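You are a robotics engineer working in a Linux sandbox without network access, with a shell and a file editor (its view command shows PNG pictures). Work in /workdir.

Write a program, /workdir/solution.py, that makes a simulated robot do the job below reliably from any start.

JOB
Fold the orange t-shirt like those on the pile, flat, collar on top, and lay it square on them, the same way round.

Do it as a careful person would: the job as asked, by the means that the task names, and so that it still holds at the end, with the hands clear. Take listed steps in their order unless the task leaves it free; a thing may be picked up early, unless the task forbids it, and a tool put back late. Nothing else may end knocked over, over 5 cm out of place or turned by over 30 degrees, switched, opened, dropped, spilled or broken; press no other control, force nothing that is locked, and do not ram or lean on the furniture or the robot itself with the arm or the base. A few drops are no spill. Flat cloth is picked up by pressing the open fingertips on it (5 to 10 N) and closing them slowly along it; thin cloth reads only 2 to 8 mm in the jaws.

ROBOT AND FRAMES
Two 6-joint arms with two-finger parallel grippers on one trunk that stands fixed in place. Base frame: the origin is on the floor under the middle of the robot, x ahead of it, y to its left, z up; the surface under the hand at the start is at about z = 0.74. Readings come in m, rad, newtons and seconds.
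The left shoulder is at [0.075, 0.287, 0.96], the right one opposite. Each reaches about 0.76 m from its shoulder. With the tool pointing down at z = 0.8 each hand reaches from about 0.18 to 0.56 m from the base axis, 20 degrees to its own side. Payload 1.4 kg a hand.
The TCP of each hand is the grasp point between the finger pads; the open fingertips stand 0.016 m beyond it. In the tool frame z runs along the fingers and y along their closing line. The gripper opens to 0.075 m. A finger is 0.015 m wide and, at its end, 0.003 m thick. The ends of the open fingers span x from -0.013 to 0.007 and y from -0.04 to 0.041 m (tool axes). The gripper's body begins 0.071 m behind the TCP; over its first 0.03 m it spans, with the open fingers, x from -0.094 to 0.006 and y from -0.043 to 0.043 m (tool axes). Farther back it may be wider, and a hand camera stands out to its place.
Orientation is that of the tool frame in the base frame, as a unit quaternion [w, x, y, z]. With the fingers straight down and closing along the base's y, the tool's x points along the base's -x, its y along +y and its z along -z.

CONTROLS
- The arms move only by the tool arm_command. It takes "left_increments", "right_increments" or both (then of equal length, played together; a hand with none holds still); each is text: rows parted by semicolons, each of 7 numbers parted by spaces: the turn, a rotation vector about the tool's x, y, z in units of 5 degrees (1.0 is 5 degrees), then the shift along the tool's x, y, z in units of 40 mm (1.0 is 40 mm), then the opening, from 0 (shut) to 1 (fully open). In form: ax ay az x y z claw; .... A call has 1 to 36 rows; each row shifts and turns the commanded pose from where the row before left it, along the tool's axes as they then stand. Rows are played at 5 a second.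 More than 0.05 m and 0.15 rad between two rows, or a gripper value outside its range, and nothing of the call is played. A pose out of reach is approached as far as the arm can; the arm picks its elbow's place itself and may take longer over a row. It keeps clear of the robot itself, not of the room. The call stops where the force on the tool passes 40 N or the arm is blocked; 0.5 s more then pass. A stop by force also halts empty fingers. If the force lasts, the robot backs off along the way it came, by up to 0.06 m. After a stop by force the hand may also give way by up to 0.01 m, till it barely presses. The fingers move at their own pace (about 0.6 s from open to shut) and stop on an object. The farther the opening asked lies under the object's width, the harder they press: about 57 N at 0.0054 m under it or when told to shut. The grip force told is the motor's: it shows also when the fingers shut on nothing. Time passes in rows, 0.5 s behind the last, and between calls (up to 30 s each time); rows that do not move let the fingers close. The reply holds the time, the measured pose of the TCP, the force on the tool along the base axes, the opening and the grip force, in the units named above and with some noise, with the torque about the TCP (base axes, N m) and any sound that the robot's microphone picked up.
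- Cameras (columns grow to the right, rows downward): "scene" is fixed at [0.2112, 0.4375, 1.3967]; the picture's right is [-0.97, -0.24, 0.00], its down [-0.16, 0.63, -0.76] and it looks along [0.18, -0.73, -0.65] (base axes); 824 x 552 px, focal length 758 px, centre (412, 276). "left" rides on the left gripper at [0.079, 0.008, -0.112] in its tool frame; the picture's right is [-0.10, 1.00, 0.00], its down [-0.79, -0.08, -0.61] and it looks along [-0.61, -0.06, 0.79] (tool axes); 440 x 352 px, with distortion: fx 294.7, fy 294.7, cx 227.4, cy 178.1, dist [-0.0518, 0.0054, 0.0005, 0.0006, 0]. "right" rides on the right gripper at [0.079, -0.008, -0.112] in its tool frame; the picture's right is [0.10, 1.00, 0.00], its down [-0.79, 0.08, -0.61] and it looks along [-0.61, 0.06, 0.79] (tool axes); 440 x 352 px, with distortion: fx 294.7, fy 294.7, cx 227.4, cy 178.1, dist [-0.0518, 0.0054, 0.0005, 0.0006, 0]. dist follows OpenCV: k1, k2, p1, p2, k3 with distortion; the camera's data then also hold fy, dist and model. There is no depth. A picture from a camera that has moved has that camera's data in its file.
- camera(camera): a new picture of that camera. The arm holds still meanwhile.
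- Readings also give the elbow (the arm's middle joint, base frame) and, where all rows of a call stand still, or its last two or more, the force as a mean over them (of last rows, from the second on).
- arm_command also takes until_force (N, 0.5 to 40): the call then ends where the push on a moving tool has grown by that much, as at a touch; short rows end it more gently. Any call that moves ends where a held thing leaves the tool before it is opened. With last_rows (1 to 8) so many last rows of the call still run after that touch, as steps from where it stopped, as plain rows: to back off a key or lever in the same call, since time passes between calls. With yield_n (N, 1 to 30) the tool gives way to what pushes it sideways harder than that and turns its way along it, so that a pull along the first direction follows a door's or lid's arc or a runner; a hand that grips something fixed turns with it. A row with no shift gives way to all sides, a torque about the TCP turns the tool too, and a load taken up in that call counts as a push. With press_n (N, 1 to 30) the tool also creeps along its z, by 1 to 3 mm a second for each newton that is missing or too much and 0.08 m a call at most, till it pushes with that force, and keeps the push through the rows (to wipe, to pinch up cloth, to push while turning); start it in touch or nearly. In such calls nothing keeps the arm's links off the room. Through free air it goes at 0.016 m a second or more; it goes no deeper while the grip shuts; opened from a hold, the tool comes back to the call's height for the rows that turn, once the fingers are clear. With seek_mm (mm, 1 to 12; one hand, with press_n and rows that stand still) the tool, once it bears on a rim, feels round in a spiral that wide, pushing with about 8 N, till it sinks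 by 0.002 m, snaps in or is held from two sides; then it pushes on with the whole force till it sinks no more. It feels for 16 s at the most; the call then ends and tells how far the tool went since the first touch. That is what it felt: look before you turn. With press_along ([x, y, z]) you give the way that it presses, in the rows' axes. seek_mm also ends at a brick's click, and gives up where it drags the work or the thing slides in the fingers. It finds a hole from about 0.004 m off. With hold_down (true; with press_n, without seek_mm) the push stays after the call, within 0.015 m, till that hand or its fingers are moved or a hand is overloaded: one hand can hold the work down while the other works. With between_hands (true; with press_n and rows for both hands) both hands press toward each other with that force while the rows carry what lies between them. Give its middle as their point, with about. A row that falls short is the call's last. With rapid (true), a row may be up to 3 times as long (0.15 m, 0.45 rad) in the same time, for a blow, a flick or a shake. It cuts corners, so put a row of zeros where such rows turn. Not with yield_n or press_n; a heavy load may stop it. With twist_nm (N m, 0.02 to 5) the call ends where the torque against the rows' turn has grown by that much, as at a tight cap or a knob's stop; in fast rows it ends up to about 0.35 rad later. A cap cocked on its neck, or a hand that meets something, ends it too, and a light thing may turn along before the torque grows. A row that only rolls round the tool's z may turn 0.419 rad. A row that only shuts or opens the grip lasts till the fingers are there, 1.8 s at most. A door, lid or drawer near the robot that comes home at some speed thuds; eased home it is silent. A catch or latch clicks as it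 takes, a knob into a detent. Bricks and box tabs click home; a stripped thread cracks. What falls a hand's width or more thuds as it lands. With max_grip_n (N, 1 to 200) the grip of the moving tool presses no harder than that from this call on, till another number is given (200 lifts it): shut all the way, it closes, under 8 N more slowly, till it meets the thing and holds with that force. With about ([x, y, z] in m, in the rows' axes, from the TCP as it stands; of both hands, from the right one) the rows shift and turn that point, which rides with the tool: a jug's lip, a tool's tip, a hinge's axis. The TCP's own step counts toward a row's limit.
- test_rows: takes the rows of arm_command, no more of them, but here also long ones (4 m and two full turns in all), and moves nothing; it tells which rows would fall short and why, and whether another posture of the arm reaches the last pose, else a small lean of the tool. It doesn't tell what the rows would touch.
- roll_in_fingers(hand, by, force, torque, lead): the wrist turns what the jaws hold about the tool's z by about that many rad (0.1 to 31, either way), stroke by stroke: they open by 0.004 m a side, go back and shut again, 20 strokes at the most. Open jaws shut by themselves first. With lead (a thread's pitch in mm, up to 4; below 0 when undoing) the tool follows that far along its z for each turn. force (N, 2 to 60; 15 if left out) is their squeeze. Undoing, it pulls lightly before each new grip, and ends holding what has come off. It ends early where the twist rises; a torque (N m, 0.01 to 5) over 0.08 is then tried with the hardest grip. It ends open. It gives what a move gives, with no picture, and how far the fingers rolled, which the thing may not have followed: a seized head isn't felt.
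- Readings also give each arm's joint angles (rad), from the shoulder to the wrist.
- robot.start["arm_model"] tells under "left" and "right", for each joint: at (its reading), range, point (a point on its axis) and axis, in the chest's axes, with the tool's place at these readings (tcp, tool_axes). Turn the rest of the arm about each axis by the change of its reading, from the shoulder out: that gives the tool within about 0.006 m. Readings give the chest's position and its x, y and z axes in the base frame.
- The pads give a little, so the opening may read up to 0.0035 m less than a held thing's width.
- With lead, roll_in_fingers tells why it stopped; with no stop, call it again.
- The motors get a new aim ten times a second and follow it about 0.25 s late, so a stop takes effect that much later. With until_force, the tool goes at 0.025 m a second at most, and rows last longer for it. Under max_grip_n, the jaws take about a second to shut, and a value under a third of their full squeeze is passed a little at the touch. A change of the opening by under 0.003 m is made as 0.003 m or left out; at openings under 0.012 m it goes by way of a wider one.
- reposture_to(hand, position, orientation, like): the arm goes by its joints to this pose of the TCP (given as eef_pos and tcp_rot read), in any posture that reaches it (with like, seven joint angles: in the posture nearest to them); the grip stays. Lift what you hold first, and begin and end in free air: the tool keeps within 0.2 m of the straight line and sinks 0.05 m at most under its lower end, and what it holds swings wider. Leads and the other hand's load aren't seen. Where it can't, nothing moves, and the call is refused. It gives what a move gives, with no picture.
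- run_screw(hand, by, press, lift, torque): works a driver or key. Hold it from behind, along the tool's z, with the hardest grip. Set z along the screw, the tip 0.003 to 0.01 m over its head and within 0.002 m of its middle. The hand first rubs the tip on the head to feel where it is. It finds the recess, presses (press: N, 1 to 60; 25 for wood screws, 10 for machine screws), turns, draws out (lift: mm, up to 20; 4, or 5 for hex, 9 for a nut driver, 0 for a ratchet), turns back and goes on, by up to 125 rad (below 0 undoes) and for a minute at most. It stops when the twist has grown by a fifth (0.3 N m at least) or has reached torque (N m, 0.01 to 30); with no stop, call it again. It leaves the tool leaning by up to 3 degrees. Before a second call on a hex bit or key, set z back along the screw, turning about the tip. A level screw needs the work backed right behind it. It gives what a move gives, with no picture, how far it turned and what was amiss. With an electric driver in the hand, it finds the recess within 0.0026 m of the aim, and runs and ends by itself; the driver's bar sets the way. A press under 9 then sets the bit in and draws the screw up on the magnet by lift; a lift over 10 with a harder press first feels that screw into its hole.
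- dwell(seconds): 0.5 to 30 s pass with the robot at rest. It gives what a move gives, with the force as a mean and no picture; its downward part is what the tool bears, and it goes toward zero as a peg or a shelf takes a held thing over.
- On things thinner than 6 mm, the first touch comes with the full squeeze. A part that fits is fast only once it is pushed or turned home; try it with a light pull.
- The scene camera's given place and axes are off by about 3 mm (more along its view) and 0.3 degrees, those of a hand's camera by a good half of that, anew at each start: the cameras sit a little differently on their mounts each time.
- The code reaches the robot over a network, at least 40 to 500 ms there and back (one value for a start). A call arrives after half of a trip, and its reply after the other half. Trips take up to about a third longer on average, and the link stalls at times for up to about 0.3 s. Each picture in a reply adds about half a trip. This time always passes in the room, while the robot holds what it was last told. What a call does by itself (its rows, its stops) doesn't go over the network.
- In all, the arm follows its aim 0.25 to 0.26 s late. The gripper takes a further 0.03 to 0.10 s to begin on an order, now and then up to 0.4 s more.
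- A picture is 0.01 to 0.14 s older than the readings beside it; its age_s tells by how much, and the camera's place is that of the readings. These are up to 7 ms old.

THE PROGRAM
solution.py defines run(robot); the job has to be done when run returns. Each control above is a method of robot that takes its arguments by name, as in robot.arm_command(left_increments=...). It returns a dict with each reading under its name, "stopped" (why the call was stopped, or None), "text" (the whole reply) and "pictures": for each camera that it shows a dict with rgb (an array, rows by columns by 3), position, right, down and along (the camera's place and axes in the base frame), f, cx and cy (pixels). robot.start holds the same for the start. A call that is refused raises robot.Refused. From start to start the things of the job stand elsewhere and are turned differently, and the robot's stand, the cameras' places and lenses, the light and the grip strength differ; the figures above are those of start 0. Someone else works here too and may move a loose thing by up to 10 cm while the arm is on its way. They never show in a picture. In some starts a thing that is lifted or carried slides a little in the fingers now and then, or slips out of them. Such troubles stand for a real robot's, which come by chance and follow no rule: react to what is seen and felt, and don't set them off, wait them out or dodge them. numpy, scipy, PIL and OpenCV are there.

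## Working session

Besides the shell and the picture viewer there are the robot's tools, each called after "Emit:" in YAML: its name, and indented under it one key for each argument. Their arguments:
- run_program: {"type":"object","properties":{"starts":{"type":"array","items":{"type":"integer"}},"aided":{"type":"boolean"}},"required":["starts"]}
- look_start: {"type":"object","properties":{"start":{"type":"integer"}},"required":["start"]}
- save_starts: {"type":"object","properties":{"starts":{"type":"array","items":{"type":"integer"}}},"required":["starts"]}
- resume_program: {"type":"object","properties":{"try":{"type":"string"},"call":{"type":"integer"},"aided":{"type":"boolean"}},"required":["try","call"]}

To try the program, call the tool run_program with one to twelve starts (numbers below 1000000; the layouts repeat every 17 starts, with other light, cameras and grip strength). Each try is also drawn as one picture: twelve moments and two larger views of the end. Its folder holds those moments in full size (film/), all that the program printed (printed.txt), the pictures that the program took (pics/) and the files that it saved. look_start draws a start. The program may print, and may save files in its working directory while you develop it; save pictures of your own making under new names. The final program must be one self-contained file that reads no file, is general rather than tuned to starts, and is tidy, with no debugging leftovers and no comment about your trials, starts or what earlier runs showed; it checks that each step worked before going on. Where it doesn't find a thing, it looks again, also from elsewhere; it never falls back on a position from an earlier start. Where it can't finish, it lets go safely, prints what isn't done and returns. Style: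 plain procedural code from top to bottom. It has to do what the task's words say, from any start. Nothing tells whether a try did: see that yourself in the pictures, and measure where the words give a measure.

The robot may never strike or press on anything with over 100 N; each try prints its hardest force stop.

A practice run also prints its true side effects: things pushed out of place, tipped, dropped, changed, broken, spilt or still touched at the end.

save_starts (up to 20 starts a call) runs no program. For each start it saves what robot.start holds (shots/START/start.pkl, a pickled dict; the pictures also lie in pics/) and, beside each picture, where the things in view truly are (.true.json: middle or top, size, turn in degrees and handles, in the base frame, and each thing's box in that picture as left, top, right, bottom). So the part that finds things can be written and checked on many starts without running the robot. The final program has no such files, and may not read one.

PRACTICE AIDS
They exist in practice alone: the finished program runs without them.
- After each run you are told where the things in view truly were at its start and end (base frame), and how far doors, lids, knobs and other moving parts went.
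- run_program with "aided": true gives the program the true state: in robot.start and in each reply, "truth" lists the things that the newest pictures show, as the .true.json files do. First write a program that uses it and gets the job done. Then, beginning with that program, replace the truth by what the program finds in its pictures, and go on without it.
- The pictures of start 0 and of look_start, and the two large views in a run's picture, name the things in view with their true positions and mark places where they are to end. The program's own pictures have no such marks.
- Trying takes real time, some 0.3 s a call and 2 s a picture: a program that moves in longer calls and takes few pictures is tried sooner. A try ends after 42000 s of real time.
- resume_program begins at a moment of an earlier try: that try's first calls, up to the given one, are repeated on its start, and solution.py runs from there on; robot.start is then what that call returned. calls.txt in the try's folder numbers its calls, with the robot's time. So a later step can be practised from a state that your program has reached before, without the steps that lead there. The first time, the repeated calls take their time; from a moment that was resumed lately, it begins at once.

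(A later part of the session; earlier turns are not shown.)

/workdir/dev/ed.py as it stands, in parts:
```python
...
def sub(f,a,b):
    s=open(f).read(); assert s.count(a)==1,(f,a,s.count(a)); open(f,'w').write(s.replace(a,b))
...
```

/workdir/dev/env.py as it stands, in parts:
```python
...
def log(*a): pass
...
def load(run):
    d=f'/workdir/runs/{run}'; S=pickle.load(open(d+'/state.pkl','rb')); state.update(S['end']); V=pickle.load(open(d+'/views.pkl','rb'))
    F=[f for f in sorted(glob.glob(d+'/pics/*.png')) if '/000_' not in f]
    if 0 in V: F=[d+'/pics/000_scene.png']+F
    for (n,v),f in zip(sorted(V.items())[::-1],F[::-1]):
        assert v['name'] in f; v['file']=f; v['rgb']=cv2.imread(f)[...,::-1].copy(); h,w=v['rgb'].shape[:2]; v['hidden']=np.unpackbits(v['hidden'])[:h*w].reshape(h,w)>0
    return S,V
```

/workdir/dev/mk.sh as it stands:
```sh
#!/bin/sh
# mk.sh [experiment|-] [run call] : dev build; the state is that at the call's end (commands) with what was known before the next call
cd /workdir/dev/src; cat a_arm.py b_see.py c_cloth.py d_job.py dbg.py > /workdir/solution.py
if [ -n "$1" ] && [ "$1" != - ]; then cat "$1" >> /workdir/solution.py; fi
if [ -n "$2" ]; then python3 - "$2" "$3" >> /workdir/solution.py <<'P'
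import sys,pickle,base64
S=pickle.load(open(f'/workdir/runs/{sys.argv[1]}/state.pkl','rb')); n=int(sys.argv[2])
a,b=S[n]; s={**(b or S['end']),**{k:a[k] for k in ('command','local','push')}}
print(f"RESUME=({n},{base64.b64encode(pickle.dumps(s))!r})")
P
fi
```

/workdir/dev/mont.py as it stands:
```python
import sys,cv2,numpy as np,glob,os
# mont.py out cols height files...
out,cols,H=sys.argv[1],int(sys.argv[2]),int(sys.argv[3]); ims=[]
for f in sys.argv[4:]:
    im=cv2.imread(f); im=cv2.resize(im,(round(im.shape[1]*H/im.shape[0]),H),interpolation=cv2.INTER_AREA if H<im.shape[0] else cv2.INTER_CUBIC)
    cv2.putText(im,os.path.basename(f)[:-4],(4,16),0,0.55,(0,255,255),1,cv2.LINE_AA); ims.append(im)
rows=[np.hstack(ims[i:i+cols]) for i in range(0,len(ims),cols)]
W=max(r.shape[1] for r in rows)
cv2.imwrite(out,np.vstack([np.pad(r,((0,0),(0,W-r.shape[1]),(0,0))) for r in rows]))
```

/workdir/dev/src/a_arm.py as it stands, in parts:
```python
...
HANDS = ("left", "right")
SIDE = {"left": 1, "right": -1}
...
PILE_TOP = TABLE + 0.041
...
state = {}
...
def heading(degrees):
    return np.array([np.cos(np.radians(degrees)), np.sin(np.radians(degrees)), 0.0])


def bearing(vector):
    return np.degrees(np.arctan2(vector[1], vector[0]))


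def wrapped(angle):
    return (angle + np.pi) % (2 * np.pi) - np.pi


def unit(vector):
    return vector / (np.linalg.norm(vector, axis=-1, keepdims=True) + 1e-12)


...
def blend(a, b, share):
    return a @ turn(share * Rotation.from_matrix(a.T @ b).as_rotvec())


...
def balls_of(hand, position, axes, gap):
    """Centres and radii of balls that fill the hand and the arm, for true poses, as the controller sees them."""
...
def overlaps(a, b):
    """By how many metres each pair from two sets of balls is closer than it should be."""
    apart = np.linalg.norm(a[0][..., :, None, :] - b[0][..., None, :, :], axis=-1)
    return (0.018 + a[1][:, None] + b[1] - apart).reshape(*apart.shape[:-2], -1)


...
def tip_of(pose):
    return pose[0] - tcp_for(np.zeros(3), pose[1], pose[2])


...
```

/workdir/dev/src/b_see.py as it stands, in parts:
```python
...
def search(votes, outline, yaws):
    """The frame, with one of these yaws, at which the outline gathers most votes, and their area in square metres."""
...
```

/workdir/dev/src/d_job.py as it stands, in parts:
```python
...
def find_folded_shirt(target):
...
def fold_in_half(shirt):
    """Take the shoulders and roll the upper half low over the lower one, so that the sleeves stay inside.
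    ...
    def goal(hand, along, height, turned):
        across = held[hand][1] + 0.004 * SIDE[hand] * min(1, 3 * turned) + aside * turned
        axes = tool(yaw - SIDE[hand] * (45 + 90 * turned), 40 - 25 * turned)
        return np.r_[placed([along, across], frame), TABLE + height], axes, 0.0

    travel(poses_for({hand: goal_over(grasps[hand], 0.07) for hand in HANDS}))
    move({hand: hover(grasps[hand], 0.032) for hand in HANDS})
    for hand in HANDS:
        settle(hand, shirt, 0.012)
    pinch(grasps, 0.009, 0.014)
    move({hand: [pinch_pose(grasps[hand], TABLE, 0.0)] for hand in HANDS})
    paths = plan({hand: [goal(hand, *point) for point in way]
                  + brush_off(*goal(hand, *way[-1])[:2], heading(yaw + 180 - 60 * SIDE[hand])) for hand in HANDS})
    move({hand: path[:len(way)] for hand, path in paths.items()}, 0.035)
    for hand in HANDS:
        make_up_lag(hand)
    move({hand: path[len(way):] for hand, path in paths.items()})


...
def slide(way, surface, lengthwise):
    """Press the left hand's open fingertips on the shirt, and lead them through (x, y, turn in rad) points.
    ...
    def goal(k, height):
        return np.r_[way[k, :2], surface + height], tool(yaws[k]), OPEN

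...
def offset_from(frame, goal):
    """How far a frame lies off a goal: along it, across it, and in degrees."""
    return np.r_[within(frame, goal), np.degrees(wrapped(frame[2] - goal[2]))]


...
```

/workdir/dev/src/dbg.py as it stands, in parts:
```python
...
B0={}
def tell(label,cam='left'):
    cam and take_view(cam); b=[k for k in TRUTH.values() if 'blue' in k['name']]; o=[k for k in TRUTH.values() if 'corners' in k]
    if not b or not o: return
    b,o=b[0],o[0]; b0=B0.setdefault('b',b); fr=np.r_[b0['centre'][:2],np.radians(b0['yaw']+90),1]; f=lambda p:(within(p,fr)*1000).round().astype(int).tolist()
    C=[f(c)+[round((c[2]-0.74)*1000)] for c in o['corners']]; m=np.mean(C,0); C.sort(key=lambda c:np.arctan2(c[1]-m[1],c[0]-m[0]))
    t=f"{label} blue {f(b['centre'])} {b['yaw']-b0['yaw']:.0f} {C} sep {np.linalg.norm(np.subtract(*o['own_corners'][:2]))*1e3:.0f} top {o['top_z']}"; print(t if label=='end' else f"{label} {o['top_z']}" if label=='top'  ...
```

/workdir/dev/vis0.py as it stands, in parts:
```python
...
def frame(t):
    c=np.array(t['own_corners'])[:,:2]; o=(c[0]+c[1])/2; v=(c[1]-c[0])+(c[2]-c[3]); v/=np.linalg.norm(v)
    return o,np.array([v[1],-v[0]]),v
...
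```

```bash
cd /workdir/dev && cat src/c_cloth.py src/dbg.py; cat t44.py; cat fake.py; cat ed.py
```

```text
# ---------------------------------------------------------------- handling cloth

def plan_pinches(wishes, gap, lean=0.0, weights=(1, 8, 0.7)):
    """Pinches of edges for (spot, inward heading) wishes: one finger stands on spot, the other one closes toward it.

    Leaning outward, the hand puts more of its push on the outer finger. A repeated step leans a little differently.
    """
    goals, lean = {}, lean + (0, -2, 2)[state["repeats"] % 3]
    for hand, (spot, inward) in wishes.items():
        easy = 0.6 * bearing(spot - shoulder(hand)[:2])
        axes = tool(easy + (inward - easy) % 180 - 90, lean, inward)
        goals[hand] = [(np.r_[spot, TABLE + height] - heading(inward) * opening / 2, axes, opening)
                       for height, opening in ((0.04, gap), (-0.005, gap), (-0.005, 0.0))]
    grasps = {}
    for hand, poses in plan(goals, dict.fromkeys(goals, weights), 20).items():
        spot, inward = wishes[hand]
        axes = poses[1][1]
        across = unit(axes[:, 1] * [1, 1, 0]) * np.sign(axes[:, 1] @ heading(inward))
        grasps[hand] = {"spot": np.array(spot), "axes": axes, "across": across, "gap": gap,
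                        "outward": unit(spot - shoulder(hand)[:2])}
        log("   pinch", hand, np.round(spot, 3), "change", round(bearing(across) - inward), "lean", np.degrees(axes[2, 1]).round(), "tilt", np.degrees(np.arcsin(axes[2, 0])).round())  #D
    return grasps


def pinch_pose(grasp, height, gap=None, back=0.0):
    gap = grasp["gap"] if gap is None else gap
    tip = np.r_[grasp["spot"] - back * grasp["outward"], height] - grasp["across"] * gap / 2
    return tcp_for(tip, grasp["axes"], gap), grasp["axes"], gap


def goal_over(grasp, height):
    return tip_of(pinch_pose(grasp, TABLE + height)), grasp["axes"], grasp["gap"]


def poses_for(goals, weights=None):
    return {hand: path[0] for hand, path in plan({hand: [goal] for hand, goal in goals.items()}, weights).items()}


def hover(grasp, height=0.026):
    return [pinch_pose(grasp, TABLE + height)] * 2


def make_up_lag(hand):
    state["push"][hand] = state["command"][hand][0] - read_pose(hand)[0]


def settle(hand, shirt, spread=0.02):
    """Close over an edge of the shirt, see by how much the hand is off the place where it is thought to be."""
    view = take_view(hand)
    edges, height = edges_of(view, orange(view["rgb"]), 3), FORMS[shirt["form"]][2]
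    near = np.linalg.norm(on_plane(edges[0], camera_pose(view), height)[0] - true_pose(hand)[0][:2], axis=1) < 0.11
    edges, outline = (edges[0][near], edges[1][near]), placed(shirt["outline"], shirt["frame"])
    error, misses = fit_edges([edges], lambda x: ([camera_pose(view, error=x)], outline),
                              np.array([0.008] * 3 + [spread, spread, 0.0005]), height, 0.03)
    note("settle", hand, (error[3:5] * 1000).round(), round(share_on(misses), 2), len(misses[0]))  #D
    if len(misses[0]) < 25 or share_on(misses) < 0.4 or np.linalg.norm(error[3:]) > 0.055 * share_on(misses):
        raise Trouble(f"the shirt's edge is not under the {hand} hand")
    state["local"][hand] = error[3:]


def pinch(grasps, press=0.005, back=0.0):
    """From hovering, press the open fingertips on the table, and shut them with the inner one staying where it is.

    The fingertips of a stretched arm creep outward under the push; they are held back by so much.
    """
    feeling = dict(grasps)
    for hand in grasps:
        make_up_lag(hand)
    move({hand: [pinch_pose(grasp, TABLE + z, None, back / 3) for z in (0.012, 0.003, -0.004)] for hand, grasp in feeling.items()})
    for depth in (0.004, 0.009, 0.014, 0.019):
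        for hand in list(feeling):
            height = tip_of(true_pose(hand))[2] - TABLE
            log("   touch", hand, round(height * 1000, 1), depth)  #D
            if height + depth > 0.004:
                state["local"][hand][2] += 0.001 - height
                state["push"][hand][2] = np.clip(state["push"][hand][2], -0.004, 0)
                del feeling[hand]
        if not feeling:
            break
        move({hand: [pinch_pose(grasp, TABLE - depth - 0.005, None, back / 3)] for hand, grasp in feeling.items()})
    move({hand: [pinch_pose(grasp, TABLE - press, grasp["gap"] * (1 - shut), back * min(1, 0.5 + shut))
                 for shut in np.r_[np.linspace(0, 1, 8), 1]] for hand, grasp in grasps.items()})
    for hand in grasps:
        state["push"][hand] = np.zeros(3)
    check_hold(grasps)


def check_hold(hands):
    for hand in hands:
        if gap_of(hand) < 0.0007:
            raise Trouble(f"the {hand} hand has no hold of the shirt")


def brush_off(tip, axes, onward):
    """Goals that let go at tip and stroke the pinched bit of cloth flat on the way out, rising clear of the stand."""
    return [(np.maximum(tip + onward * far + UP * high, [STAND_FRONT + 0.06 if high > 0.01 else 0, -1, 0]), axes, 0.014)
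            for far, high in ((0, 0), (0, 0), (0.015, 0.002), (0.03, 0.005), (0.036, 0.03), (0.036, 0.07))]


def let_go():
    """Open the hands where they are, raise those that are low, and take them aside."""
    for hand in HANDS:
        state["push"][hand] = np.zeros(3)
        position, axes, held = true_pose(hand)
        if position[2] < 0.9:
            gap, eased = max(held, 0.03), position + 0.004 * UP
            clear = np.maximum(tip_of((position, axes, gap)) + 0.09 * UP, [0.24, -1, 0])
            with suppress(Trouble):
                move({hand: [(eased, axes, held)] + [(eased, axes, gap)] * 3 + [(position + 0.03 * UP, axes, gap)]})
            with suppress(Trouble):
                move(plan({hand: [(clear, axes, gap)]}))
    park()


import time, pickle, copy, base64
np.set_printoptions(precision=3, suppress=True, linewidth=170)
LOG=[]; SNAP={}; T0=time.time(); TXT=[]; TRUTH={}
def log(*a): TXT.append(' '.join(str(k) for k in a))
def note(*a):
    log('##',*a)
    if a[0] in ('EXC','!!','off'): print(f"[{state['robot'].n}]",*a)
def snap(): return copy.deepcopy({k:v for k,v in state.items() if k not in('robot','reply')})
class Spy:
    def __init__(s,robot,n=0): s.r=robot; s.start=robot.start; s.Refused=robot.Refused; s.n=n
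    def __getattr__(s,name):
        def call(**k):
            import sys
            SNAP[s.n]=(SNAP.get(s.n,(snap(),))[0],snap())
            r=getattr(s.r,name)(**k); s.n+=1; SNAP[s.n]=(snap(),None)
            f=sys._getframe(1); tags=[]
            while f and len(tags)<4 and f.f_code.co_name not in ('run','_run'): tags.append(f.f_code.co_name); f=f.f_back
            tag='<'.join(t for t in tags if t not in ('move','take_view','job'))
            LOG.append((s.n,tag,{k:v for k,v in r.items() if k!='pictures'},state['command'].copy())); TRUTH.update({t['name']:t for t in r.get('truth',[])})
            if name=='arm_command':
                for h in HANDS:
                    if h+'_increments' in k:
                        c=state['command'][h]; p=np.array(r[h+'_eef_pos']); w,x,y,z=r[h+'_tcp_rot']; R=Rotation.from_quat([x,y,z,w]).as_matrix()
                        log(f"[{s.n}] {tag} t={r['t']:.1f} w={time.time()-T0:.0f} n={k[h+'_increments'].count(';')+1} {h[0]} tip={tip_of((p,R,r[h+'_finger_gap'])).round(3)} err={((p-c[0])*1000).round()} F={np.round(r[h+'_ft_force'])} gap={r[h+'_finger_gap']} gf={r[h+'_finger_force']:.0f}")
                extra=[l for l in r['text'].split('\n') if not l.startswith(('left_','right_','chest','t:','left j','right j','stops so far'))]
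                if extra: note('!!',extra)
            else: log(f"[{s.n}] {tag} {name} {k} w={time.time()-T0:.0f}")
            return r
        return call
VIEWS={}
_make_view=make_view
def make_view(name,picture):
    v=_make_view(name,picture); VIEWS[state['robot'].n]=v; return v
def dump():
    pickle.dump(LOG,open('log.pkl','wb')); SNAP['end']=snap(); pickle.dump(SNAP,open('state.pkl','wb')); open('log.txt','w').write('\n'.join(TXT)+'\n')
    pickle.dump({n:{k:x for k,x in v.items() if k!='rgb'}|{'hidden':np.packbits(v['hidden'])} for n,v in VIEWS.items()},open('views.pkl','wb'))
RESUME=None; _run=run
def after(): pass
def job(): lay_on_pile(state['shirt'],state['table'])
def run(robot):
    spy=Spy(robot,RESUME[0] if RESUME else 0)
    try:
        if RESUME:
            begin(spy); state.update(pickle.loads(base64.b64decode(RESUME[1]))); job()
        else: _run(spy)
        after()
    except Exception as e:
        import traceback; note('EXC',repr(e),[f'{f.name}:{f.lineno}' for f in traceback.extract_tb(e.__traceback__)[1:]])
        if type(robot).__name__=='Fake': raise
    finally: dump()
def show(cam='scene'):
    take_view(cam); log('    ',[(k['name'][7:11],k['centre'],k['yaw']+90,k['tilt']) for k in TRUTH.values() if 'yaw' in k], [(k['corners'],k['top_z'],k.get('own_corners'),k.get('neck')) for k in TRUTH.values() if 'corners' in k])
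def inspect(frame,hand='left',z=0.79,dirs=(0,60,120,180,270)):
    mount = orthonormal(np.array([[-0.1 * SIDE[hand], 1, 0], [-0.79, -0.08 * SIDE[hand], -0.61],[-0.61, -0.06 * SIDE[hand], 0.79]]).T)
    for d in dirs:
        dd,el,r,roll=(a.ravel() for a in np.meshgrid(np.radians(d+np.degrees(frame[2])+np.arange(-30,31,10)),np.radians(np.arange(15,56,5)),[0.24,0.28,0.32],np.radians(np.arange(0,360,15))))
        off=np.c_[np.cos(dd)*np.cos(el),np.sin(dd)*np.cos(el),np.sin(el)]; cam=np.r_[frame[:2],z]+r[:,None]*off; along=-off
        down=unit(-UP+along*along[:,2:]); down=down*np.cos(roll)[:,None]+np.cross(along,down)*np.sin(roll)[:,None]
        axes=np.stack([np.cross(down,along),down,along],-1)@mount.T; places=cam-axes@np.array([0.079,0.008*SIDE[hand],-0.112])
        f,b=strains(hand,places,axes,OPEN); ang=joints(hand,places,axes)[0]
        good=(f<-0.004).all(1)&(np.abs(ang[:,3:])<[1.42,1.4,1.93]).all(1)&(places[:,0]>0.2)&((b[0][...,2]-b[1]).min(1)>0.84)&((b[0][...,1]+b[1]).max(1)<max(0.62,frame[1]+0.2))
        if not good.any(): log('no inspect',d); continue
        k=np.where(good,-el-0.5*np.abs(wrapped(dd-np.radians(d)-frame[2]))-0.1*np.abs(wrapped(roll)),-99).argmax()
        p,R,g=aim_of(hand)
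        travel({hand:(np.r_[frame[:2]-[0.05,0],1.0],tool(0,20),OPEN)}); travel({hand:(places[k],axes[k],OPEN)}); take_view(hand)
B0={}
def tell(label,cam='left'):
    cam and take_view(cam); b=[k for k in TRUTH.values() if 'blue' in k['name']]; o=[k for k in TRUTH.values() if 'corners' in k]
    if not b or not o: return
    b,o=b[0],o[0]; b0=B0.setdefault('b',b); fr=np.r_[b0['centre'][:2],np.radians(b0['yaw']+90),1]; f=lambda p:(within(p,fr)*1000).round().astype(int).tolist()
    C=[f(c)+[round((c[2]-0.74)*1000)] for c in o['corners']]; m=np.mean(C,0); C.sort(key=lambda c:np.arctan2(c[1]-m[1],c[0]-m[0]))
    t=f"{label} blue {f(b['centre'])} {b['yaw']-b0['yaw']:.0f} {C} sep {np.linalg.norm(np.subtract(*o['own_corners'][:2]))*1e3:.0f} top {o['top_z']}"; print(t if label=='end' else f"{label} {o['top_z']}" if label=='top' else t[:t.index('[[')]+t[t.index('sep'):t.index('top')],end='\n' if label=='end' else '; '); log('TELL',t)
from env import *
import env
run,n=sys.argv[1],int(sys.argv[2])
S=pickle.load(open(f'/workdir/runs/{run}/state.pkl','rb')); state.update(S[n][1] or S[n][0]); L=pickle.load(open(f'/workdir/runs/{run}/log.pkl','rb')); state['reply']=[r for k,t,r,c in L if k==n][0]
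print(state['local'],state['push'],state['shirt']['outline'][[2,-3]])
class Stop(Exception): pass
calls=[]
def mv(paths,step=0.04):
    calls.append(paths)
    if step==0.035:
        for k in range(10):
            for f in (0,0.33,0.66):
                P={h:(paths[h][k][0]*(1-f)+f*paths[h][k+1][0],blend(paths[h][k][1],paths[h][k+1][1],f),0.004) for h in HANDS}
                B=[balls_of(h,*P[h]) for h in HANDS]; o=overlaps(*B); i=np.unravel_index(o.argmax(),(len(B[0][1]),)*2)
                if o.max()>-0.012: print(k,f,round(o.max(),4),int(i[0]),int(i[1]),[tip_of(P[h]).round(3) for h in HANDS],[round(bearing(-P[h][1][:,0])) for h in HANDS])
        raise Stop
env.move=mv; env.travel=lambda *a:0; env.settle=lambda *a:0; env.pinch=lambda *a:0
try: env.fold_in_half(state['shirt'])
except Stop: pass
# dry run: a stand-in robot that follows commands exactly and draws ideal results, to catch crashes, bad rows and collisions
import sys,os,pickle,numpy as np,cv2
from scipy.spatial.transform import Rotation as Rot
sys.path.insert(0,'/workdir/dev'); from vis0 import truths,project,frame
def RR(q): return Rot.from_quat([*q[1:],q[0]]).as_matrix()
PILES={0:(.383,.349,-5),1:(.422,.395,-4),2:(.388,.411,29),3:(.501,.345,-6),4:(.45,.527,3),5:(.362,.375,0),6:(.526,.375,-25),7:(.435,.427,1),8:(.303,.45,14),9:(.503,.432,22),10:(.535,.381,-18),11:(.399,.404,21),12:(.442,.472,-1),13:(.427,.36,-27),14:(.461,.351,-9),15:(.515,.451,18),16:(.356,.334,-8)}
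class Fake:
    Refused=RuntimeError; fake=1
    def __init__(s,i,G):
        s.G=G; s.start=pickle.load(open(f'/workdir/shots/{i}/start.pkl','rb')); s.T=truths(i); s.c={}; s.start['truth']=[]; s.r=dict(s.start); s.r['text']='t: 0'; s.r['pictures']={}
        o,u,v=frame(s.T['orange t-shirt']); s.frame=np.r_[o[:2],np.arctan2(u[1],u[0]),1]; s.form='flat'; s.z=0; p=PILES[i]; s.pile=np.array([p[0],p[1],np.radians(p[2]),1]); s.worst={}
        s.pose={h:(np.array(s.r[h+'_eef_pos']),RR(s.r[h+'_tcp_rot']),0.075) for h in ('left','right')}
    def arm_command(s,**k):
        r=dict(s.r); r['stopped']=None; G=s.G
        rows={h:k[h+'_increments'].split(';') for h in ('left','right') if h+'_increments' in k}; n=len(next(iter(rows.values()))); assert n<=36 and all(len(v)==n for v in rows.values())
        for j in range(n):
            for h in rows:
                a=np.array(rows[h][j].split(),float); assert np.linalg.norm(a[:3])*np.radians(5)<0.1501 and np.linalg.norm(a[3:6])*0.04<0.0501 and 0<=a[6]<=1,(h,a)
                p,R,_=s.pose[h]; s.pose[h]=(p+R@a[3:6]*0.04,R@Rot.from_rotvec(np.radians(a[:3]*5)).as_matrix(),a[6]*0.075)
            keep=G['state']['local'],G['state']['offsets']; G['state']['local']={h:np.zeros(3) for h in s.pose}; G['state']['offsets']={h:np.zeros(6) for h in s.pose}
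            F={h:G['strains'](h,*s.pose[h]) for h in s.pose}; G['state']['local'],G['state']['offsets']=keep
            for key,val in (('arms',G['overlaps'](F['left'][1],F['right'][1]).max()),*[(f'r{q}',max(F[h][0][q] for h in F)) for q in range(6)],('stand',max(F[h][0][6:28].max() for h in F)),('wall',(F['left'][1][0][:,1]+F['left'][1][1]).max()-0.68)):
                if val>s.worst.get(key,(-9,))[0]: s.worst[key]=(round(float(val),3),G['state']['robot'].n+1 if hasattr(G['state']['robot'],'n') else 0)
        for h in rows:
            p,R,g=s.pose[h]; low=G['tip_of']((p,R,g))[2]; p=p+[0,0,max(0,0.743-low)]; q=Rot.from_matrix(R).as_quat(); r[h+'_eef_pos']=list(p); r[h+'_tcp_rot']=[q[3],*q[:3]]; r[h+'_finger_gap']=max(0.007,g)
        r['t']+=0.2*n+0.7; s.r=r; return r
    def camera(s,camera):
        p=dict(s.start['pictures'][camera]); G=s.G
        if camera!='scene':
            P0,R0,P1,R1=np.array(s.start[camera+'_eef_pos']),RR(s.start[camera+'_tcp_rot']),np.array(s.r[camera+'_eef_pos']),RR(s.r[camera+'_tcp_rot']); Q=R1@R0.T
            p['position']=P1+Q@(p['position']-P0)
            for k in ('right','down','along'): p[k]=Q@p[k]
        im=np.full(p['rgb'].shape,140,'u1'); f,sp,z=G['FORMS'][s.form]; a=np.linspace(0,6.28,12)
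        for O,fr,z,c in ((G['folded_outline'](np.array([-.008,-.003,.015])),s.pile,0.773,(70,100,150)),(np.c_[np.cos(a),np.sin(a)]*.028-[.052,0],s.pile,0.78,(60,60,60)),(f(np.zeros(len(sp))),s.frame,z+s.z,(220,120,60)))+(((np.c_[np.cos(a),np.sin(a)]*.028-[.052,0],s.frame,0.76+s.z,(60,60,60)),) if s.form=='folded' else ()):
            O=np.vstack([np.linspace(a,b,20) for a,b in zip(O,np.roll(O,-1,0))]); W=np.c_[G['placed'](O,fr),np.full(len(O),z)]
            ok=(W-p['position'])@p['along']>0.45*np.linalg.norm(W-p['position'],axis=1)
            if ok.sum()>2: cv2.fillPoly(im,[np.clip(project(p,W[ok]),-5000,5000).astype('i4')],c)
        p['rgb']=im; return {'pictures':{camera:p}}
def dry(i,quiet):
    G={'__name__':'sol'}
    if quiet: G['print']=lambda *a: (print(*a) if 'EXC' in str(a) or 'ot done' in str(a) or 'rying' in str(a) else None)
    exec(compile(open('/workdir/solution.py').read(),'solution.py','exec'),G); f=Fake(i,G); G['SAG'][:]=0
    def hook(name,after):
        if name not in G: return
        g=G[name]
        def w(*a): r=g(*a); after(*a); return r
        G[name]=w
    def side(shirt,side,*a): f.form='half' if side>0 else 'strip'; f.frame=np.r_[f.frame[:3],1]-[0.008,0,0,0]
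    def half(shirt): f.form='folded'; f.frame=np.r_[G['placed']([0.12,0],f.frame),f.frame[2]+np.pi,1]
    def slid(a,b,*c): f.frame=b+(b-a)*[0,0,0,0]+([0.02,0,0.1,0] if abs(G['wrapped'](b[2]-a[2]))>1 else 0)
    def on(*a): f.frame=f.pile+[0,-0.005,0,0]; f.z=0.041
    hook('slide_strip',lambda fr:setattr(f,'frame',np.r_[np.clip(f.frame[0],0.18,0.214),f.frame[1:]])); hook('fold_side',side); hook('fold_in_half',half); hook('slide_folded',slid); hook('draw_on_pile',on); hook('nudge',lambda *a:setattr(f,'frame',f.pile.copy()))
    g=G['work_frame']
    fs=G['fold_side']
    def fs2(shirt,side,goal,*a): fs(shirt,side,goal,*a); f.frame=np.r_[goal[:3],1]-[0.008,0,0,0]
    G['fold_side']=fs2
    os.chdir('/tmp')
    try: G['run'](f)
    except Exception:
        if not quiet: raise
    print(i,f.form,f"t={f.r['t']:.0f}",{k:v for k,v in f.worst.items() if v[0]>0.003})
if __name__=='__main__':
    L=[int(a) for a in sys.argv[1:]] or range(17)
    for i in L: dry(i,len(L)>1)
A,B,C,D,G=('/workdir/dev/src/'+k for k in('a_arm.py','b_see.py','c_cloth.py','d_job.py','dbg.py'))
def sub(f,a,b):
    s=open(f).read(); assert s.count(a)==1,(f,a,s.count(a)); open(f,'w').write(s.replace(a,b))
def between(f,a,b,new):
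    s=open(f).read(); i=s.index(a); j=s.index(b,i) if b else len(s); open(f,'w').write(s[:i]+new+s[j:])
```

```bash
cd /workdir/dev && cat env.py; cat > t45.py <<'E'
from env import *
import env,glob,os
class Stop(Exception): pass
def test(run,verbose=False):
    S=pickle.load(open(f'{run}/state.pkl','rb')); L=pickle.load(open(f'{run}/log.pkl','rb'))
    ns=[k for k,t,r,c in L if t.startswith('fold_in_half')]
    if not ns: return
    pn=[k for k,t,r,c in L if t.startswith('pinch<fold_in_half')]
    if not pn: return
    n=pn[0]
    while n+1 in pn: n+=1
    state.update(S[n][1] or S[n][0]); state['reply']=[r for k,t,r,c in L if k==n][0]
    def mv(paths,step=0.04):
        if step==0.035:
            worst=[]
            for k in range(len(paths['left'])-1):
                for f in (0,0.25,0.5,0.75):
                    P={h:(paths[h][k][0]*(1-f)+f*paths[h][k+1][0],blend(paths[h][k][1],paths[h][k+1][1],f),0.004) for h in HANDS}
                    B=[balls_of(h,*P[h]) for h in HANDS]; worst.append((round(overlaps(*B).max()*1000),k+f))
            y0=np.degrees(state['shirt']['frame'][2])
            print(os.path.basename(run),max(worst),'sep',round(1000*np.linalg.norm(tip_of(paths['left'][-1])-tip_of(paths['right'][-1]))),' '.join('%d/%d'%tuple(wrapped(np.radians(bearing(-paths[h][k][1][:,0])-y0))*57.3 for h in HANDS) for k in range(0,len(paths['left']))))
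            raise Stop
    env.move=mv; env.travel=lambda *a:0; env.settle=lambda *a:0; env.pinch=lambda *a:0
    try: env.fold_in_half(state['shirt'])
    except Stop: pass
    except Trouble as e: print(run,e)
for run in sorted(sum([glob.glob('/workdir/runs/'+a) for a in sys.argv[1:]],[])): test(run)
E
python3 t45.py '076*'
```

```text
import sys,pickle,numpy as np
def note(*a): print(*a)
def log(*a): pass
def show(*a): pass
for f in ('a_arm','b_see','c_cloth','d_job'): exec(open(f'/workdir/dev/src/{f}.py').read())
np.set_printoptions(precision=3,suppress=True,linewidth=170)
state.update(offsets={h:SAG.copy() for h in HANDS},local={h:np.zeros(3) for h in HANDS},push={h:np.zeros(3) for h in HANDS})
import glob
def load(run):
    d=f'/workdir/runs/{run}'; S=pickle.load(open(d+'/state.pkl','rb')); state.update(S['end']); V=pickle.load(open(d+'/views.pkl','rb'))
    F=[f for f in sorted(glob.glob(d+'/pics/*.png')) if '/000_' not in f]
    if 0 in V: F=[d+'/pics/000_scene.png']+F
    for (n,v),f in zip(sorted(V.items())[::-1],F[::-1]):
        assert v['name'] in f; v['file']=f; v['rgb']=cv2.imread(f)[...,::-1].copy(); h,w=v['rgb'].shape[:2]; v['hidden']=np.unpackbits(v['hidden'])[:h*w].reshape(h,w)>0
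    return S,V
076_start48 (0, 5.5) sep 139 -44/45 -49/49 -62/63 -80/81 -97/100 -112/121 -121/130 -130/139 -130/139 -129/140 -126/143
076_start54 (0, 6.5) sep 145 -44/44 -49/49 -63/62 -81/80 -99/98 -117/115 -128/123 -138/132 -139/132 -139/132 -139/132
076_start55 (0, 5.75) sep 137 -45/44 -49/48 -63/62 -81/79 -100/96 -121/111 -131/120 -140/130 -140/130 -140/130 -140/130
076_start58 (1, 5.5) sep 144 -44/45 -49/49 -62/63 -80/81 -96/100 -110/121 -119/131 -129/140 -128/140 -126/142 -122/146
076_start60 (1, 5.5) sep 150 -44/45 -49/49 -62/63 -80/81 -97/100 -112/120 -119/130 -129/140 -128/140 -127/142 -122/144
076_start62 (1, 5.5) sep 154 -45/44 -49/49 -63/62 -81/80 -99/97 -119/113 -130/120 -140/129 -140/129 -141/129 -142/128
076_start66 (0, 5.5) sep 142 -45/44 -49/49 -63/62 -81/80 -100/97 -120/112 -130/121 -139/131 -138/131 -138/131 -138/130
076_start71 (0, 6.5) sep 145 -44/44 -49/49 -62/62 -81/80 -99/98 -118/115 -128/123 -139/131 -139/131 -139/131 -139/131
076_start72 (0, 5.75) sep 144 -45/44 -49/48 -63/62 -81/79 -100/97 -119/113 -130/121 -139/130 -139/130 -139/130 -139/130
076_start75 (31, 8.5) sep 135 -45/45 -49/49 -62/63 -80/81 -96/101 -109/122 -119/132 -129/140 -130/139 -145/126 -148/119
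076_start77 (0, 5.75) sep 151 -44/45 -49/49 -62/63 -80/81 -97/100 -112/120 -120/130 -129/140 -128/140 -127/142 -123/144
076_start79 (1, 5.5) sep 148 -45/44 -49/49 -63/62 -81/80 -100/97 -119/113 -130/120 -139/129 -139/129 -140/129 -140/129
```

```bash
cd /workdir/dev && ls /workdir/runs | sed 's/_start.*//' | sort | uniq -c | tail -15 | tr '\n' ' '; cp src/d_job.py /tmp/d0.py; for v in "90 4" "80 1" "80 4" "72 1"; do set -- $v; cp /tmp/d0.py src/d_job.py; python3 - <<E
from ed import *
sub(D,"(45 + 90 * turned)","(45 + $1 * turned)")
sub(D,"heading(yaw + 180 - 60 * SIDE[hand])) for hand in HANDS})","heading(yaw + 180 - 60 * SIDE[hand])) for hand in HANDS}, smooth=$2)")
E
echo == $v; python3 t45.py '076*' | awk '{print $1,$2,$3,$5,$11,$12,$13,$14,$15,$16}'; done; cp /tmp/d0.py src/d_job.py
```

```text
      1 062       1 063       1 064      12 065       1 066       1 067       1 068       1 069      12 070      12 071      12 072      10 073       1 074       1 075      12 076 == 90 4
076_start48 (0, 5.75) 139 -111/122 -119/131 -128/141 -127/141 -127/142 -126/143
076_start54 (0, 7) 145 -119/115 -128/124 -138/133 -138/133 -138/133 -138/133
076_start55 (0, 5.75) 137 -121/111 -131/120 -140/129 -140/129 -140/129 -140/129
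076_start58 (0, 9.75) 144 -109/123 -117/133 -125/143 -124/143 -123/144 -122/145
076_start60 (0, 9.75) 150 -110/122 -117/132 -126/142 -125/143 -124/143 -122/144
076_start62 (0, 6.5) 154 -121/112 -131/120 -141/129 -141/128 -141/128 -142/128
076_start66 (0, 5.75) 142 -121/112 -130/121 -139/130 -139/130 -139/130 -139/130
076_start71 (0, 7) 145 -119/115 -129/123 -138/132 -139/132 -139/132 -139/132
076_start72 (0, 5.75) 144 -120/112 -130/121 -139/130 -139/130 -139/129 -140/129
076_start75 (0, 9.75) 135 -108/124 -116/134 -124/144 -124/144 -122/145 -121/146
076_start77 (0, 9.75) 151 -110/122 -118/132 -126/142 -125/142 -124/143 -123/144
076_start79 (0, 6.25) 148 -121/112 -131/120 -140/129 -140/129 -140/129 -140/129
== 80 1
076_start48 (0, 5.75) 139 -104/111 -111/121 -119/129 -119/130 -118/130 -114/132
076_start54 (-1, 9.75) 145 -109/108 -117/115 -127/122 -127/122 -127/122 -127/122
076_start55 (1, 5.5) 137 -111/104 -121/111 -130/119 -130/119 -130/119 -130/119
076_start58 (1, 5.5) 144 -104/111 -110/122 -118/130 -117/131 -115/133 -110/135
076_start60 (2, 9.5) 150 -105/110 -111/120 -118/129 -118/129 -118/128 -119/124
076_start62 (1, 6.5) 154 -110/106 -120/112 -130/118 -130/118 -131/118 -131/117
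076_start66 (0, 5.75) 142 -111/105 -121/112 -129/120 -129/120 -129/120 -129/120
076_start71 (-1, 9.75) 145 -109/107 -118/114 -127/122 -127/122 -127/122 -127/122
076_start72 (0, 6.5) 144 -110/105 -120/112 -129/119 -129/120 -130/119 -130/119
076_start75 (40, 8.5) 135 -103/111 -109/122 -117/130 -117/130 -131/113 -125/112
076_start77 (1, 9.75) 151 -106/110 -112/120 -119/129 -119/129 -120/128 -122/124
076_start79 (0, 6.75) 148 -110/105 -120/111 -130/119 -130/119 -130/119 -131/118
== 80 4
076_start48 (0, 9.75) 139 -103/113 -110/122 -117/131 -116/131 -115/132 -114/132
076_start54 (0, 7.25) 145 -109/107 -117/115 -126/123 -126/123 -126/123 -126/123
076_start55 (0, 6.5) 137 -113/104 -122/111 -130/119 -130/119 -130/118 -130/118
076_start58 (0, 9.75) 144 -101/115 -107/124 -115/133 -114/134 -112/134 -110/135
076_start60 (0, 7.5) 150 -106/109 -113/118 -120/126 -120/126 -120/125 -119/124
076_start62 (0, 7) 154 -112/104 -121/111 -130/118 -130/118 -130/117 -131/117
076_start66 (0, 6.25) 142 -112/104 -121/112 -129/119 -129/119 -129/119 -129/119
076_start71 (0, 7.25) 145 -110/107 -118/114 -127/122 -127/122 -127/122 -127/122
076_start72 (0, 6.5) 144 -112/104 -121/111 -129/119 -130/119 -130/119 -130/119
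076_start75 (0, 9.75) 135 -100/115 -107/125 -114/133 -113/134 -111/135 -110/136
076_start77 (0, 7.5) 151 -107/109 -114/117 -122/125 -122/125 -122/124 -122/123
076_start79 (0, 6.75) 148 -113/104 -122/111 -130/118 -130/118 -130/118 -131/118
== 72 1
076_start48 (1, 9.75) 139 -99/104 -104/113 -111/121 -110/121 -109/120 -109/116
076_start54 (-1, 9.75) 145 -102/102 -109/108 -117/115 -117/115 -117/115 -117/115
076_start55 (0, 6.75) 137 -103/99 -113/104 -121/110 -122/111 -122/111 -122/111
076_start58 (2, 9.5) 144 -99/103 -103/113 -109/121 -109/121 -108/120 -108/114
076_start60 (0, 9.75) 150 -100/103 -105/112 -110/120 -110/120 -110/119 -111/115
076_start62 (-1, 9.75) 154 -102/101 -110/106 -119/112 -119/112 -119/112 -119/112
076_start66 (0, 6.5) 142 -104/99 -113/105 -121/112 -121/112 -121/112 -121/112
076_start71 (-1, 9.75) 145 -102/102 -109/108 -117/114 -117/114 -117/114 -117/115
076_start72 (0, 6.75) 144 -103/100 -112/105 -121/111 -121/111 -121/111 -121/111
076_start75 (1, 9.5) 135 -98/103 -103/112 -108/121 -108/121 -107/120 -107/115
076_start77 (0, 9.75) 151 -100/103 -105/111 -111/120 -111/120 -112/118 -113/114
076_start79 (0, 6.75) 148 -103/100 -112/105 -121/110 -121/110 -121/110 -121/110
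```

```bash
cd /workdir/dev && python3 - <<E
from ed import *
sub(D,"heading(yaw + 180 - 60 * SIDE[hand])) for hand in HANDS})","heading(yaw + 180 - 60 * SIDE[hand])) for hand in HANDS}, smooth=4)")
E
python3 t45.py '07[0-3]*' '065*' '05*' '04*' 2>&1 | awk '{print $1,$2,$3,$5,$16}' | awk '{printf "%s; ", $0} END {print ""}' | fold -w 4000; grep -n "pat_flat" /workdir/runs/076_start62/log.txt | cut -c1-200; grep TELL /workdir/runs/076_start62/log.txt
```

```text
Traceback (most recent last): ; File "/workdir/dev/t45.py", line in ; for run in for ; ~~~~^^^^^    ; File "/workdir/dev/t45.py", line in ; try: env.fold_in_half(state['shirt'])   ; ~~~~~~~~~~~~~~~~^^^^^^^^^^^^^^^^    ; File "<string>", line in ; File "<string>", line in ; KeyError: 'repeats'   ; 
189:[104] travel<pat_flat t=225.1 w=1739 n=18 l tip=[0.34  0.331 0.889] err=[ 6.  4. -9.] F=[-0. -0.  1.] gap=0.075 gf=0
190:[105] pat_flat t=227.4 w=1770 n=8 l tip=[0.345 0.328 0.835] err=[ 11.   1. -14.] F=[-1. -0. -1.] gap=0.075 gf=0
191:[106] pat_flat t=229.5 w=1810 n=7 l tip=[0.328 0.364 0.835] err=[ 12.   2. -14.] F=[ 1. -0. -1.] gap=0.075 gf=0
192:[107] pat_flat t=231.6 w=1849 n=7 l tip=[0.311 0.402 0.835] err=[ 14.   5. -14.] F=[ 2. -1. -1.] gap=0.075 gf=0
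193:[108] tell<pat_flat camera {'camera': 'left'} w=1853
195:[109] pat_flat t=234.2 w=1888 n=8 l tip=[0.363 0.452 0.834] err=[ 10.   3. -16.] F=[ 1. -0. -0.] gap=0.03 gf=0
196:[110] pat_flat t=236.3 w=1920 n=7 l tip=[0.396 0.469 0.832] err=[ 12.   3. -17.] F=[-1.  1. -1.] gap=0.03 gf=0
197:[111] tell<pat_flat camera {'camera': 'left'} w=1923
199:[112] pat_flat t=238.7 w=1952 n=7 l tip=[0.429 0.482 0.829] err=[ 13.   1. -20.] F=[ 1. -0. -1.] gap=0.03 gf=0
TELL start blue [0, 0] 0 [[-120, -389, 22], [112, -354, 9], [78, -170, 8], [-145, -200, 15]] sep 30 top 0.779
TELL high blue [0, 4] 1 [[-90, -141, 21], [102, -133, 22], [99, 10, 147], [-107, 10, 155]] sep 60 top 0.942
TELL top blue [0, 4] 1 [[-103, -103, 60], [123, -93, 36], [95, 101, 52], [-115, 88, 60]] sep 58 top 0.822
TELL top blue [0, 4] 1 [[-126, -99, 51], [102, -91, 51], [74, 106, 52], [-147, 88, 48]] sep 58 top 0.815
TELL top blue [0, 4] 1 [[-126, -86, 53], [102, -78, 51], [73, 119, 52], [-148, 101, 45]] sep 59 top 0.81
TELL end blue [0, 4] 1 [[-126, -86, 53], [102, -77, 51], [73, 120, 51], [-148, 103, 45]] sep 59 top 0.81
```

```bash
cd /workdir/runs; grep -n "slide<\|draw_on_pile" 076_start62/log.txt | cut -c1-170 | head -30; for r in 076_*; do echo -n "$r "; grep "TELL top\|TELL end" $r/log.txt | awk '{printf "%s ", $NF} END {print ""}'; done
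```

```text
142:[82] travel<slide<slide_folded t=171.8 w=980 n=22 l tip=[0.333 0.008 0.842] err=[ 2.  5. -3.] F=[-2.  2.  0.] gap=0.0746 gf=0
143:[83] slide<slide_folded<attempt t=173.1 w=981 n=3 l tip=[0.333 0.005 0.792] err=[ 2.  2. -2.] F=[0. 0. 1.] gap=0.0746 gf=0
144:[84] slide<slide_folded<attempt t=174.5 w=1000 n=4 l tip=[0.327 0.003 0.745] err=[-1.  2.  7.] F=[-1.  5. 22.] gap=0.0745 gf=0
145:[85] slide<slide_folded<attempt t=181.1 w=1181 n=29 l tip=[0.496 0.135 0.743] err=[-1. -9.  4.] F=[-5. -3. 22.] gap=0.0746 gf=0
146:[86] slide<slide_folded<attempt t=182.6 w=1217 n=4 l tip=[0.506 0.139 0.835] err=[  9.  -5. -13.] F=[-0. -0. -1.] gap=0.0746 gf=0
163:[91] travel<draw_on_pile<attempt t=192.1 w=1225 n=19 l tip=[0.46  0.224 0.839] err=[  3.   5. -10.] F=[-3. -0.  0.] gap=0.0746 gf=0
164:[92] draw_on_pile<attempt<lay_on_pile t=193.4 w=1226 n=3 l tip=[0.462 0.22  0.78 ] err=[ 5.  1. -9.] F=[-1.  1.  1.] gap=0.0746 gf=0
165:[93] draw_on_pile<attempt<lay_on_pile camera {'camera': 'left'} w=1226
169:[94] pinch<draw_on_pile<attempt t=194.9 w=1243 n=3 l tip=[0.452 0.217 0.741] err=[ 0. -1. -2.] F=[-2.  3. 13.] gap=0.0743 gf=0
171:[95] pinch<draw_on_pile<attempt t=197.3 w=1301 n=9 l tip=[0.466 0.184 0.739] err=[-4. -2.  9.] F=[-1.  6. 30.] gap=0.0084 gf=22
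172:[96] draw_on_pile<attempt<lay_on_pile t=199.4 w=1349 n=7 l tip=[0.486 0.175 0.806] err=[  6.  -2. -13.] F=[ 2.  0. -1.] gap=0.0077 gf=18
174:[97] draw_on_pile<attempt<lay_on_pile t=203.5 w=1434 n=17 l tip=[0.443 0.319 0.873] err=[  8.  -2. -16.] F=[ 4. -1. -0.] gap=0.0077 gf=18
175:[98] draw_on_pile<attempt<lay_on_pile t=207.0 w=1514 n=14 l tip=[0.415 0.388 0.905] err=[  9.  -2. -15.] F=[ 4. -0. -0.] gap=0.0077 gf=17
176:[99] slide_of<draw_on_pile<attempt camera {'camera': 'left'} w=1519
179:[100] draw_on_pile<attempt<lay_on_pile t=214.2 w=1689 n=31 l tip=[0.383 0.474 0.786] err=[ 7. -3. -4.] F=[ 2. -0. 19.] gap=0.0077 gf=18
180:[101] draw_on_pile<attempt<lay_on_pile t=215.9 w=1731 n=5 l tip=[0.381 0.501 0.852] err=[ 14.   1. -18.] F=[ 1.  0. -1.] gap=0.0522 gf=0
076_start48 0.824 0.822 0.822 0.82 
076_start54 0.83 0.826 0.817 0.814 
076_start55 0.829 0.827 0.821 0.82 
076_start58 0.821 0.819 0.813 0.812 
076_start60 0.826 0.825 0.82 0.817 
076_start62 0.822 0.815 0.81 0.81 
076_start66 0.827 0.82 0.816 0.816 
076_start71 0.835 0.828 0.825 0.825 
076_start72 0.835 0.822 0.822 0.822 
076_start75 0.826 0.821 0.822 0.817 
076_start77 0.826 0.822 0.818 0.815 
076_start79 0.833 0.824 0.816 0.816 
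```

```bash
cd /workdir/runs; python3 - <<'E'
import glob,re,numpy as np,ast
for r in sorted(glob.glob('076_*')):
    T=[l for l in open(r+'/log.txt') if l.startswith(('TELL top','TELL end'))]
    C=[np.array(ast.literal_eval(re.search(r'\[\[.*\]\]',l).group())) for l in T]; B=[ast.literal_eval(re.search(r'blue (\[.*?\])',l).group(1)) for l in T]
    errs=[re.search(r'err=\[(.*?)\]',l).group(1).split() for l in open(r+'/log.txt') if '] pat_flat' in l]
    print(r[4:],C[0].mean(0)[:2].round(),[ (b-a).mean(0)[:2].round().tolist() for a,b in zip(C,C[1:])],B[0],B[-1],np.array(errs,float).mean(0).round(), C[-1][:,:2].tolist())
E
```

```text
start48 [-2. 10.] [[-2.0, 0.0], [0.0, 0.0], [0.0, -0.0]] [0, 3] [0, 3] [ 4.  1. -2.] [[-109, -81], [105, -88], [99, 102], [-108, 108]]
start54 [-14.   2.] [[-1.0, -0.0], [0.0, 0.0], [0.0, -0.0]] [0, 0] [0, 0] [ 3.  4. -4.] [[-123, -81], [86, -115], [98, 94], [-118, 111]]
start55 [2. 4.] [[-2.0, 0.0], [-0.0, 0.0], [1.0, -0.0]] [0, 0] [0, 0] [ 4.  4. -4.] [[-102, -93], [108, -86], [106, 104], [-111, 94]]
start58 [-3.  6.] [[-0.0, 0.0], [0.0, -0.0], [0.0, 0.0]] [-8, 21] [-8, 21] [ 4.  2. -6.] [[-107, -89], [104, -99], [101, 112], [-110, 100]]
start60 [-8.  4.] [[-0.0, -0.0], [-0.0, -0.0], [0.0, 0.0]] [-11, 14] [-11, 14] [ 5.  0. -5.] [[-109, -102], [108, -90], [82, 109], [-114, 96]]
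start62 [ 0. -2.] [[-24.0, 3.0], [-0.0, 13.0], [0.0, 1.0]] [0, 4] [0, 4] [ 12.   2. -16.] [[-126, -86], [102, -77], [73, 120], [-148, 103]]
start66 [ 3. 13.] [[-2.0, -0.0], [-1.0, 2.0], [1.0, 0.0]] [-6, 29] [-6, 29] [ 3.  2. -3.] [[-90, -93], [126, -74], [81, 130], [-113, 92]]
start71 [ -8. -16.] [[-4.0, -0.0], [0.0, 0.0], [1.0, 0.0]] [0, 0] [0, 0] [ 6.  1. -5.] [[-120, -113], [90, -123], [93, 95], [-109, 76]]
start72 [ 1. -3.] [[-2.0, 0.0], [0.0, 0.0], [0.0, 0.0]] [-4, 13] [-4, 13] [ 5.  4. -3.] [[-106, -92], [107, -114], [103, 102], [-106, 95]]
start75 [-5.  9.] [[-1.0, 1.0], [-0.0, 1.0], [-0.0, 2.0]] [0, 0] [0, 0] [3. 5. 0.] [[-113, -89], [124, -79], [72, 119], [-109, 97]]
start77 [-4. -0.] [[-2.0, -0.0], [0.0, 0.0], [2.0, -1.0]] [-10, 24] [-10, 24] [ 6.  3. -3.] [[-102, -99], [94, -112], [93, 108], [-102, 100]]
start79 [-8. 14.] [[-2.0, -1.0], [-1.0, 1.0], [0.0, 0.0]] [-10, 32] [-10, 32] [ 4.  2. -5.] [[-107, -96], [104, -85], [76, 134], [-114, 103]]
```

```bash
cd /workdir/dev && cat > src/x71.py <<'E'
def nudge(frame, goal):
    shift = goal[:2] - frame[:2]
    shift = shift + 0.004 * unit(shift)
    angle = wrapped(goal[2] - frame[2])
    slide([np.r_[frame[:2] + share * shift, share * angle] for share in np.linspace(0, 1, 4)], PILE_TOP - 0.001, frame[2])
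def job():
    pile=state['pile']; B0['b']={'centre':[*pile['frame'][:2],0],'yaw':np.degrees(pile['frame'][2])-90}
    shirt=find_folded_shirt(pile['seen at']); print(offset_from(shirt['frame'],pile['frame']),shirt['outline'][2]*2); tell('end',None)
    for k in range(2):
        nudge(shirt['frame'],pile['frame'])
        shirt=find_folded_shirt(pile['seen at']); print(offset_from(shirt['frame'],pile['frame']),shirt['outline'][2]*2); tell('end',None)
        if np.linalg.norm(offset_from(shirt['frame'],pile['frame'])[:2])<0.008: break
E
tail -3 /workdir/runs/076_start62/calls.txt | cut -c1-150;  tail -3 /workdir/runs/076_start71/calls.txt | cut -c1-150; ./mk.sh x71.py 076_start62 114
```

```text
112 238.7 s arm_command
113 243.0 s arm_command
114 243.2 s camera
123 247.1 s arm_command
124 250.6 s arm_command
125 250.6 s camera
```

Emit:
resume_program:
  try: "076_start62"
  call: 114
  aided: true

```text
start 62: the program ran to its end; ended at 275 s after 16 calls; force stops 0; side effects: none; picture: runs/077_start62/film.png
truly, at the start (base frame, m): orange t-shirt middle [0.481, -0.057, 0.742], its own corners (two of the hem, then the upper outer ends) [[0.204, -0.212, 0.742], [0.241, 0.151, 0.742], [0.635, 0.203, 0.743], [0.579, -0.343, 0.743]], the middle of its top edge [0.704, -0.08, 0.742], 100% lying open; folded blue t-shirt middle [0.399, 0.404, 0.771], turned -69.0 degrees; folded grey t-shirt middle [0.401, 0.408, 0.75], turned -70.0 degrees
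truly, at the end (base frame, m): orange t-shirt middle [0.369, 0.405, 0.792], its own corners (two of the hem, then the upper outer ends) [[0.458, 0.487, 0.792], [0.493, 0.438, 0.794], [0.384, 0.419, 0.787], [0.339, 0.393, 0.791]], the middle of its top edge [0.463, 0.45, 0.788], 29% lying open; folded blue t-shirt middle [0.398, 0.408, 0.771], turned -68.0 degrees; folded grey t-shirt middle [0.401, 0.408, 0.75], turned -70.0 degrees
[-0.022  0.017  6.223] [0.231 0.215]
end blue [4, 3] -1 [[-125, -83, 53], [103, -81, 51], [80, 116, 51], [-142, 106, 45]] sep 59 top 0.81
[-0.02   0.015  6.399] [0.229 0.214]
end blue [4, 3] -1 [[-125, -83, 53], [103, -82, 51], [80, 116, 51], [-137, 106, 40]] sep 59 top 0.811
[-0.02   0.012  4.908] [0.227 0.216]
end blue [4, 3] -1 [[-125, -83, 54], [104, -82, 50], [80, 116, 51], [-135, 106, 48]] sep 60 top 0.814
```

```bash
cd /workdir/runs; grep "slide<" 077_start62/log.txt | cut -c1-170; cd /workdir/dev; python3 mont.py /tmp/m.png 3 352 $(ls /workdir/runs/076_start62/pics/*left.png | tail -4) $(ls /workdir/runs/077_start62/pics/*left.png | tail -2)
```

```text
[117] travel<slide<nudge t=249.3 w=1312 n=19 l tip=[0.373 0.414 0.876] err=[  8.   2. -12.] F=[-2. -1. -0.] gap=0.0746 gf=0
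[118] slide<nudge t=250.6 w=1312 n=3 l tip=[0.372 0.414 0.828] err=[  8.   1. -10.] F=[-1.  1.  2.] gap=0.0746 gf=0
[119] slide<nudge t=252.1 w=1322 n=4 l tip=[0.359 0.411 0.787] err=[ 3.  0. -4.] F=[-0. -0. 16.] gap=0.0745 gf=0
[120] slide<nudge t=253.4 w=1344 n=3 l tip=[0.371 0.403 0.786] err=[-15.   0.  -3.] F=[-8.  3.  9.] gap=0.0743 gf=0
[121] slide<nudge t=254.9 w=1360 n=4 l tip=[0.402 0.406 0.882] err=[ 14.   3. -16.] F=[ 1.  1. -0.] gap=0.0746 gf=0
[124] travel<slide<nudge t=264.4 w=1366 n=19 l tip=[0.374 0.413 0.876] err=[  7.   1. -11.] F=[-1. -1.  1.] gap=0.0746 gf=0
[125] slide<nudge t=265.8 w=1367 n=3 l tip=[0.374 0.411 0.827] err=[  8.  -0. -11.] F=[-0.  0.  1.] gap=0.0746 gf=0
[126] slide<nudge t=267.2 w=1375 n=4 l tip=[0.361 0.41  0.787] err=[ 4. -1. -4.] F=[ 0. -0. 14.] gap=0.0745 gf=0
[127] slide<nudge t=268.5 w=1395 n=3 l tip=[0.373 0.404 0.786] err=[-12.  -0.  -4.] F=[-6.  1.  7.] gap=0.0743 gf=0
[128] slide<nudge t=270.1 w=1412 n=4 l tip=[0.402 0.408 0.883] err=[ 15.   4. -16.] F=[ 1.  0. -2.] gap=0.0746 gf=0
```

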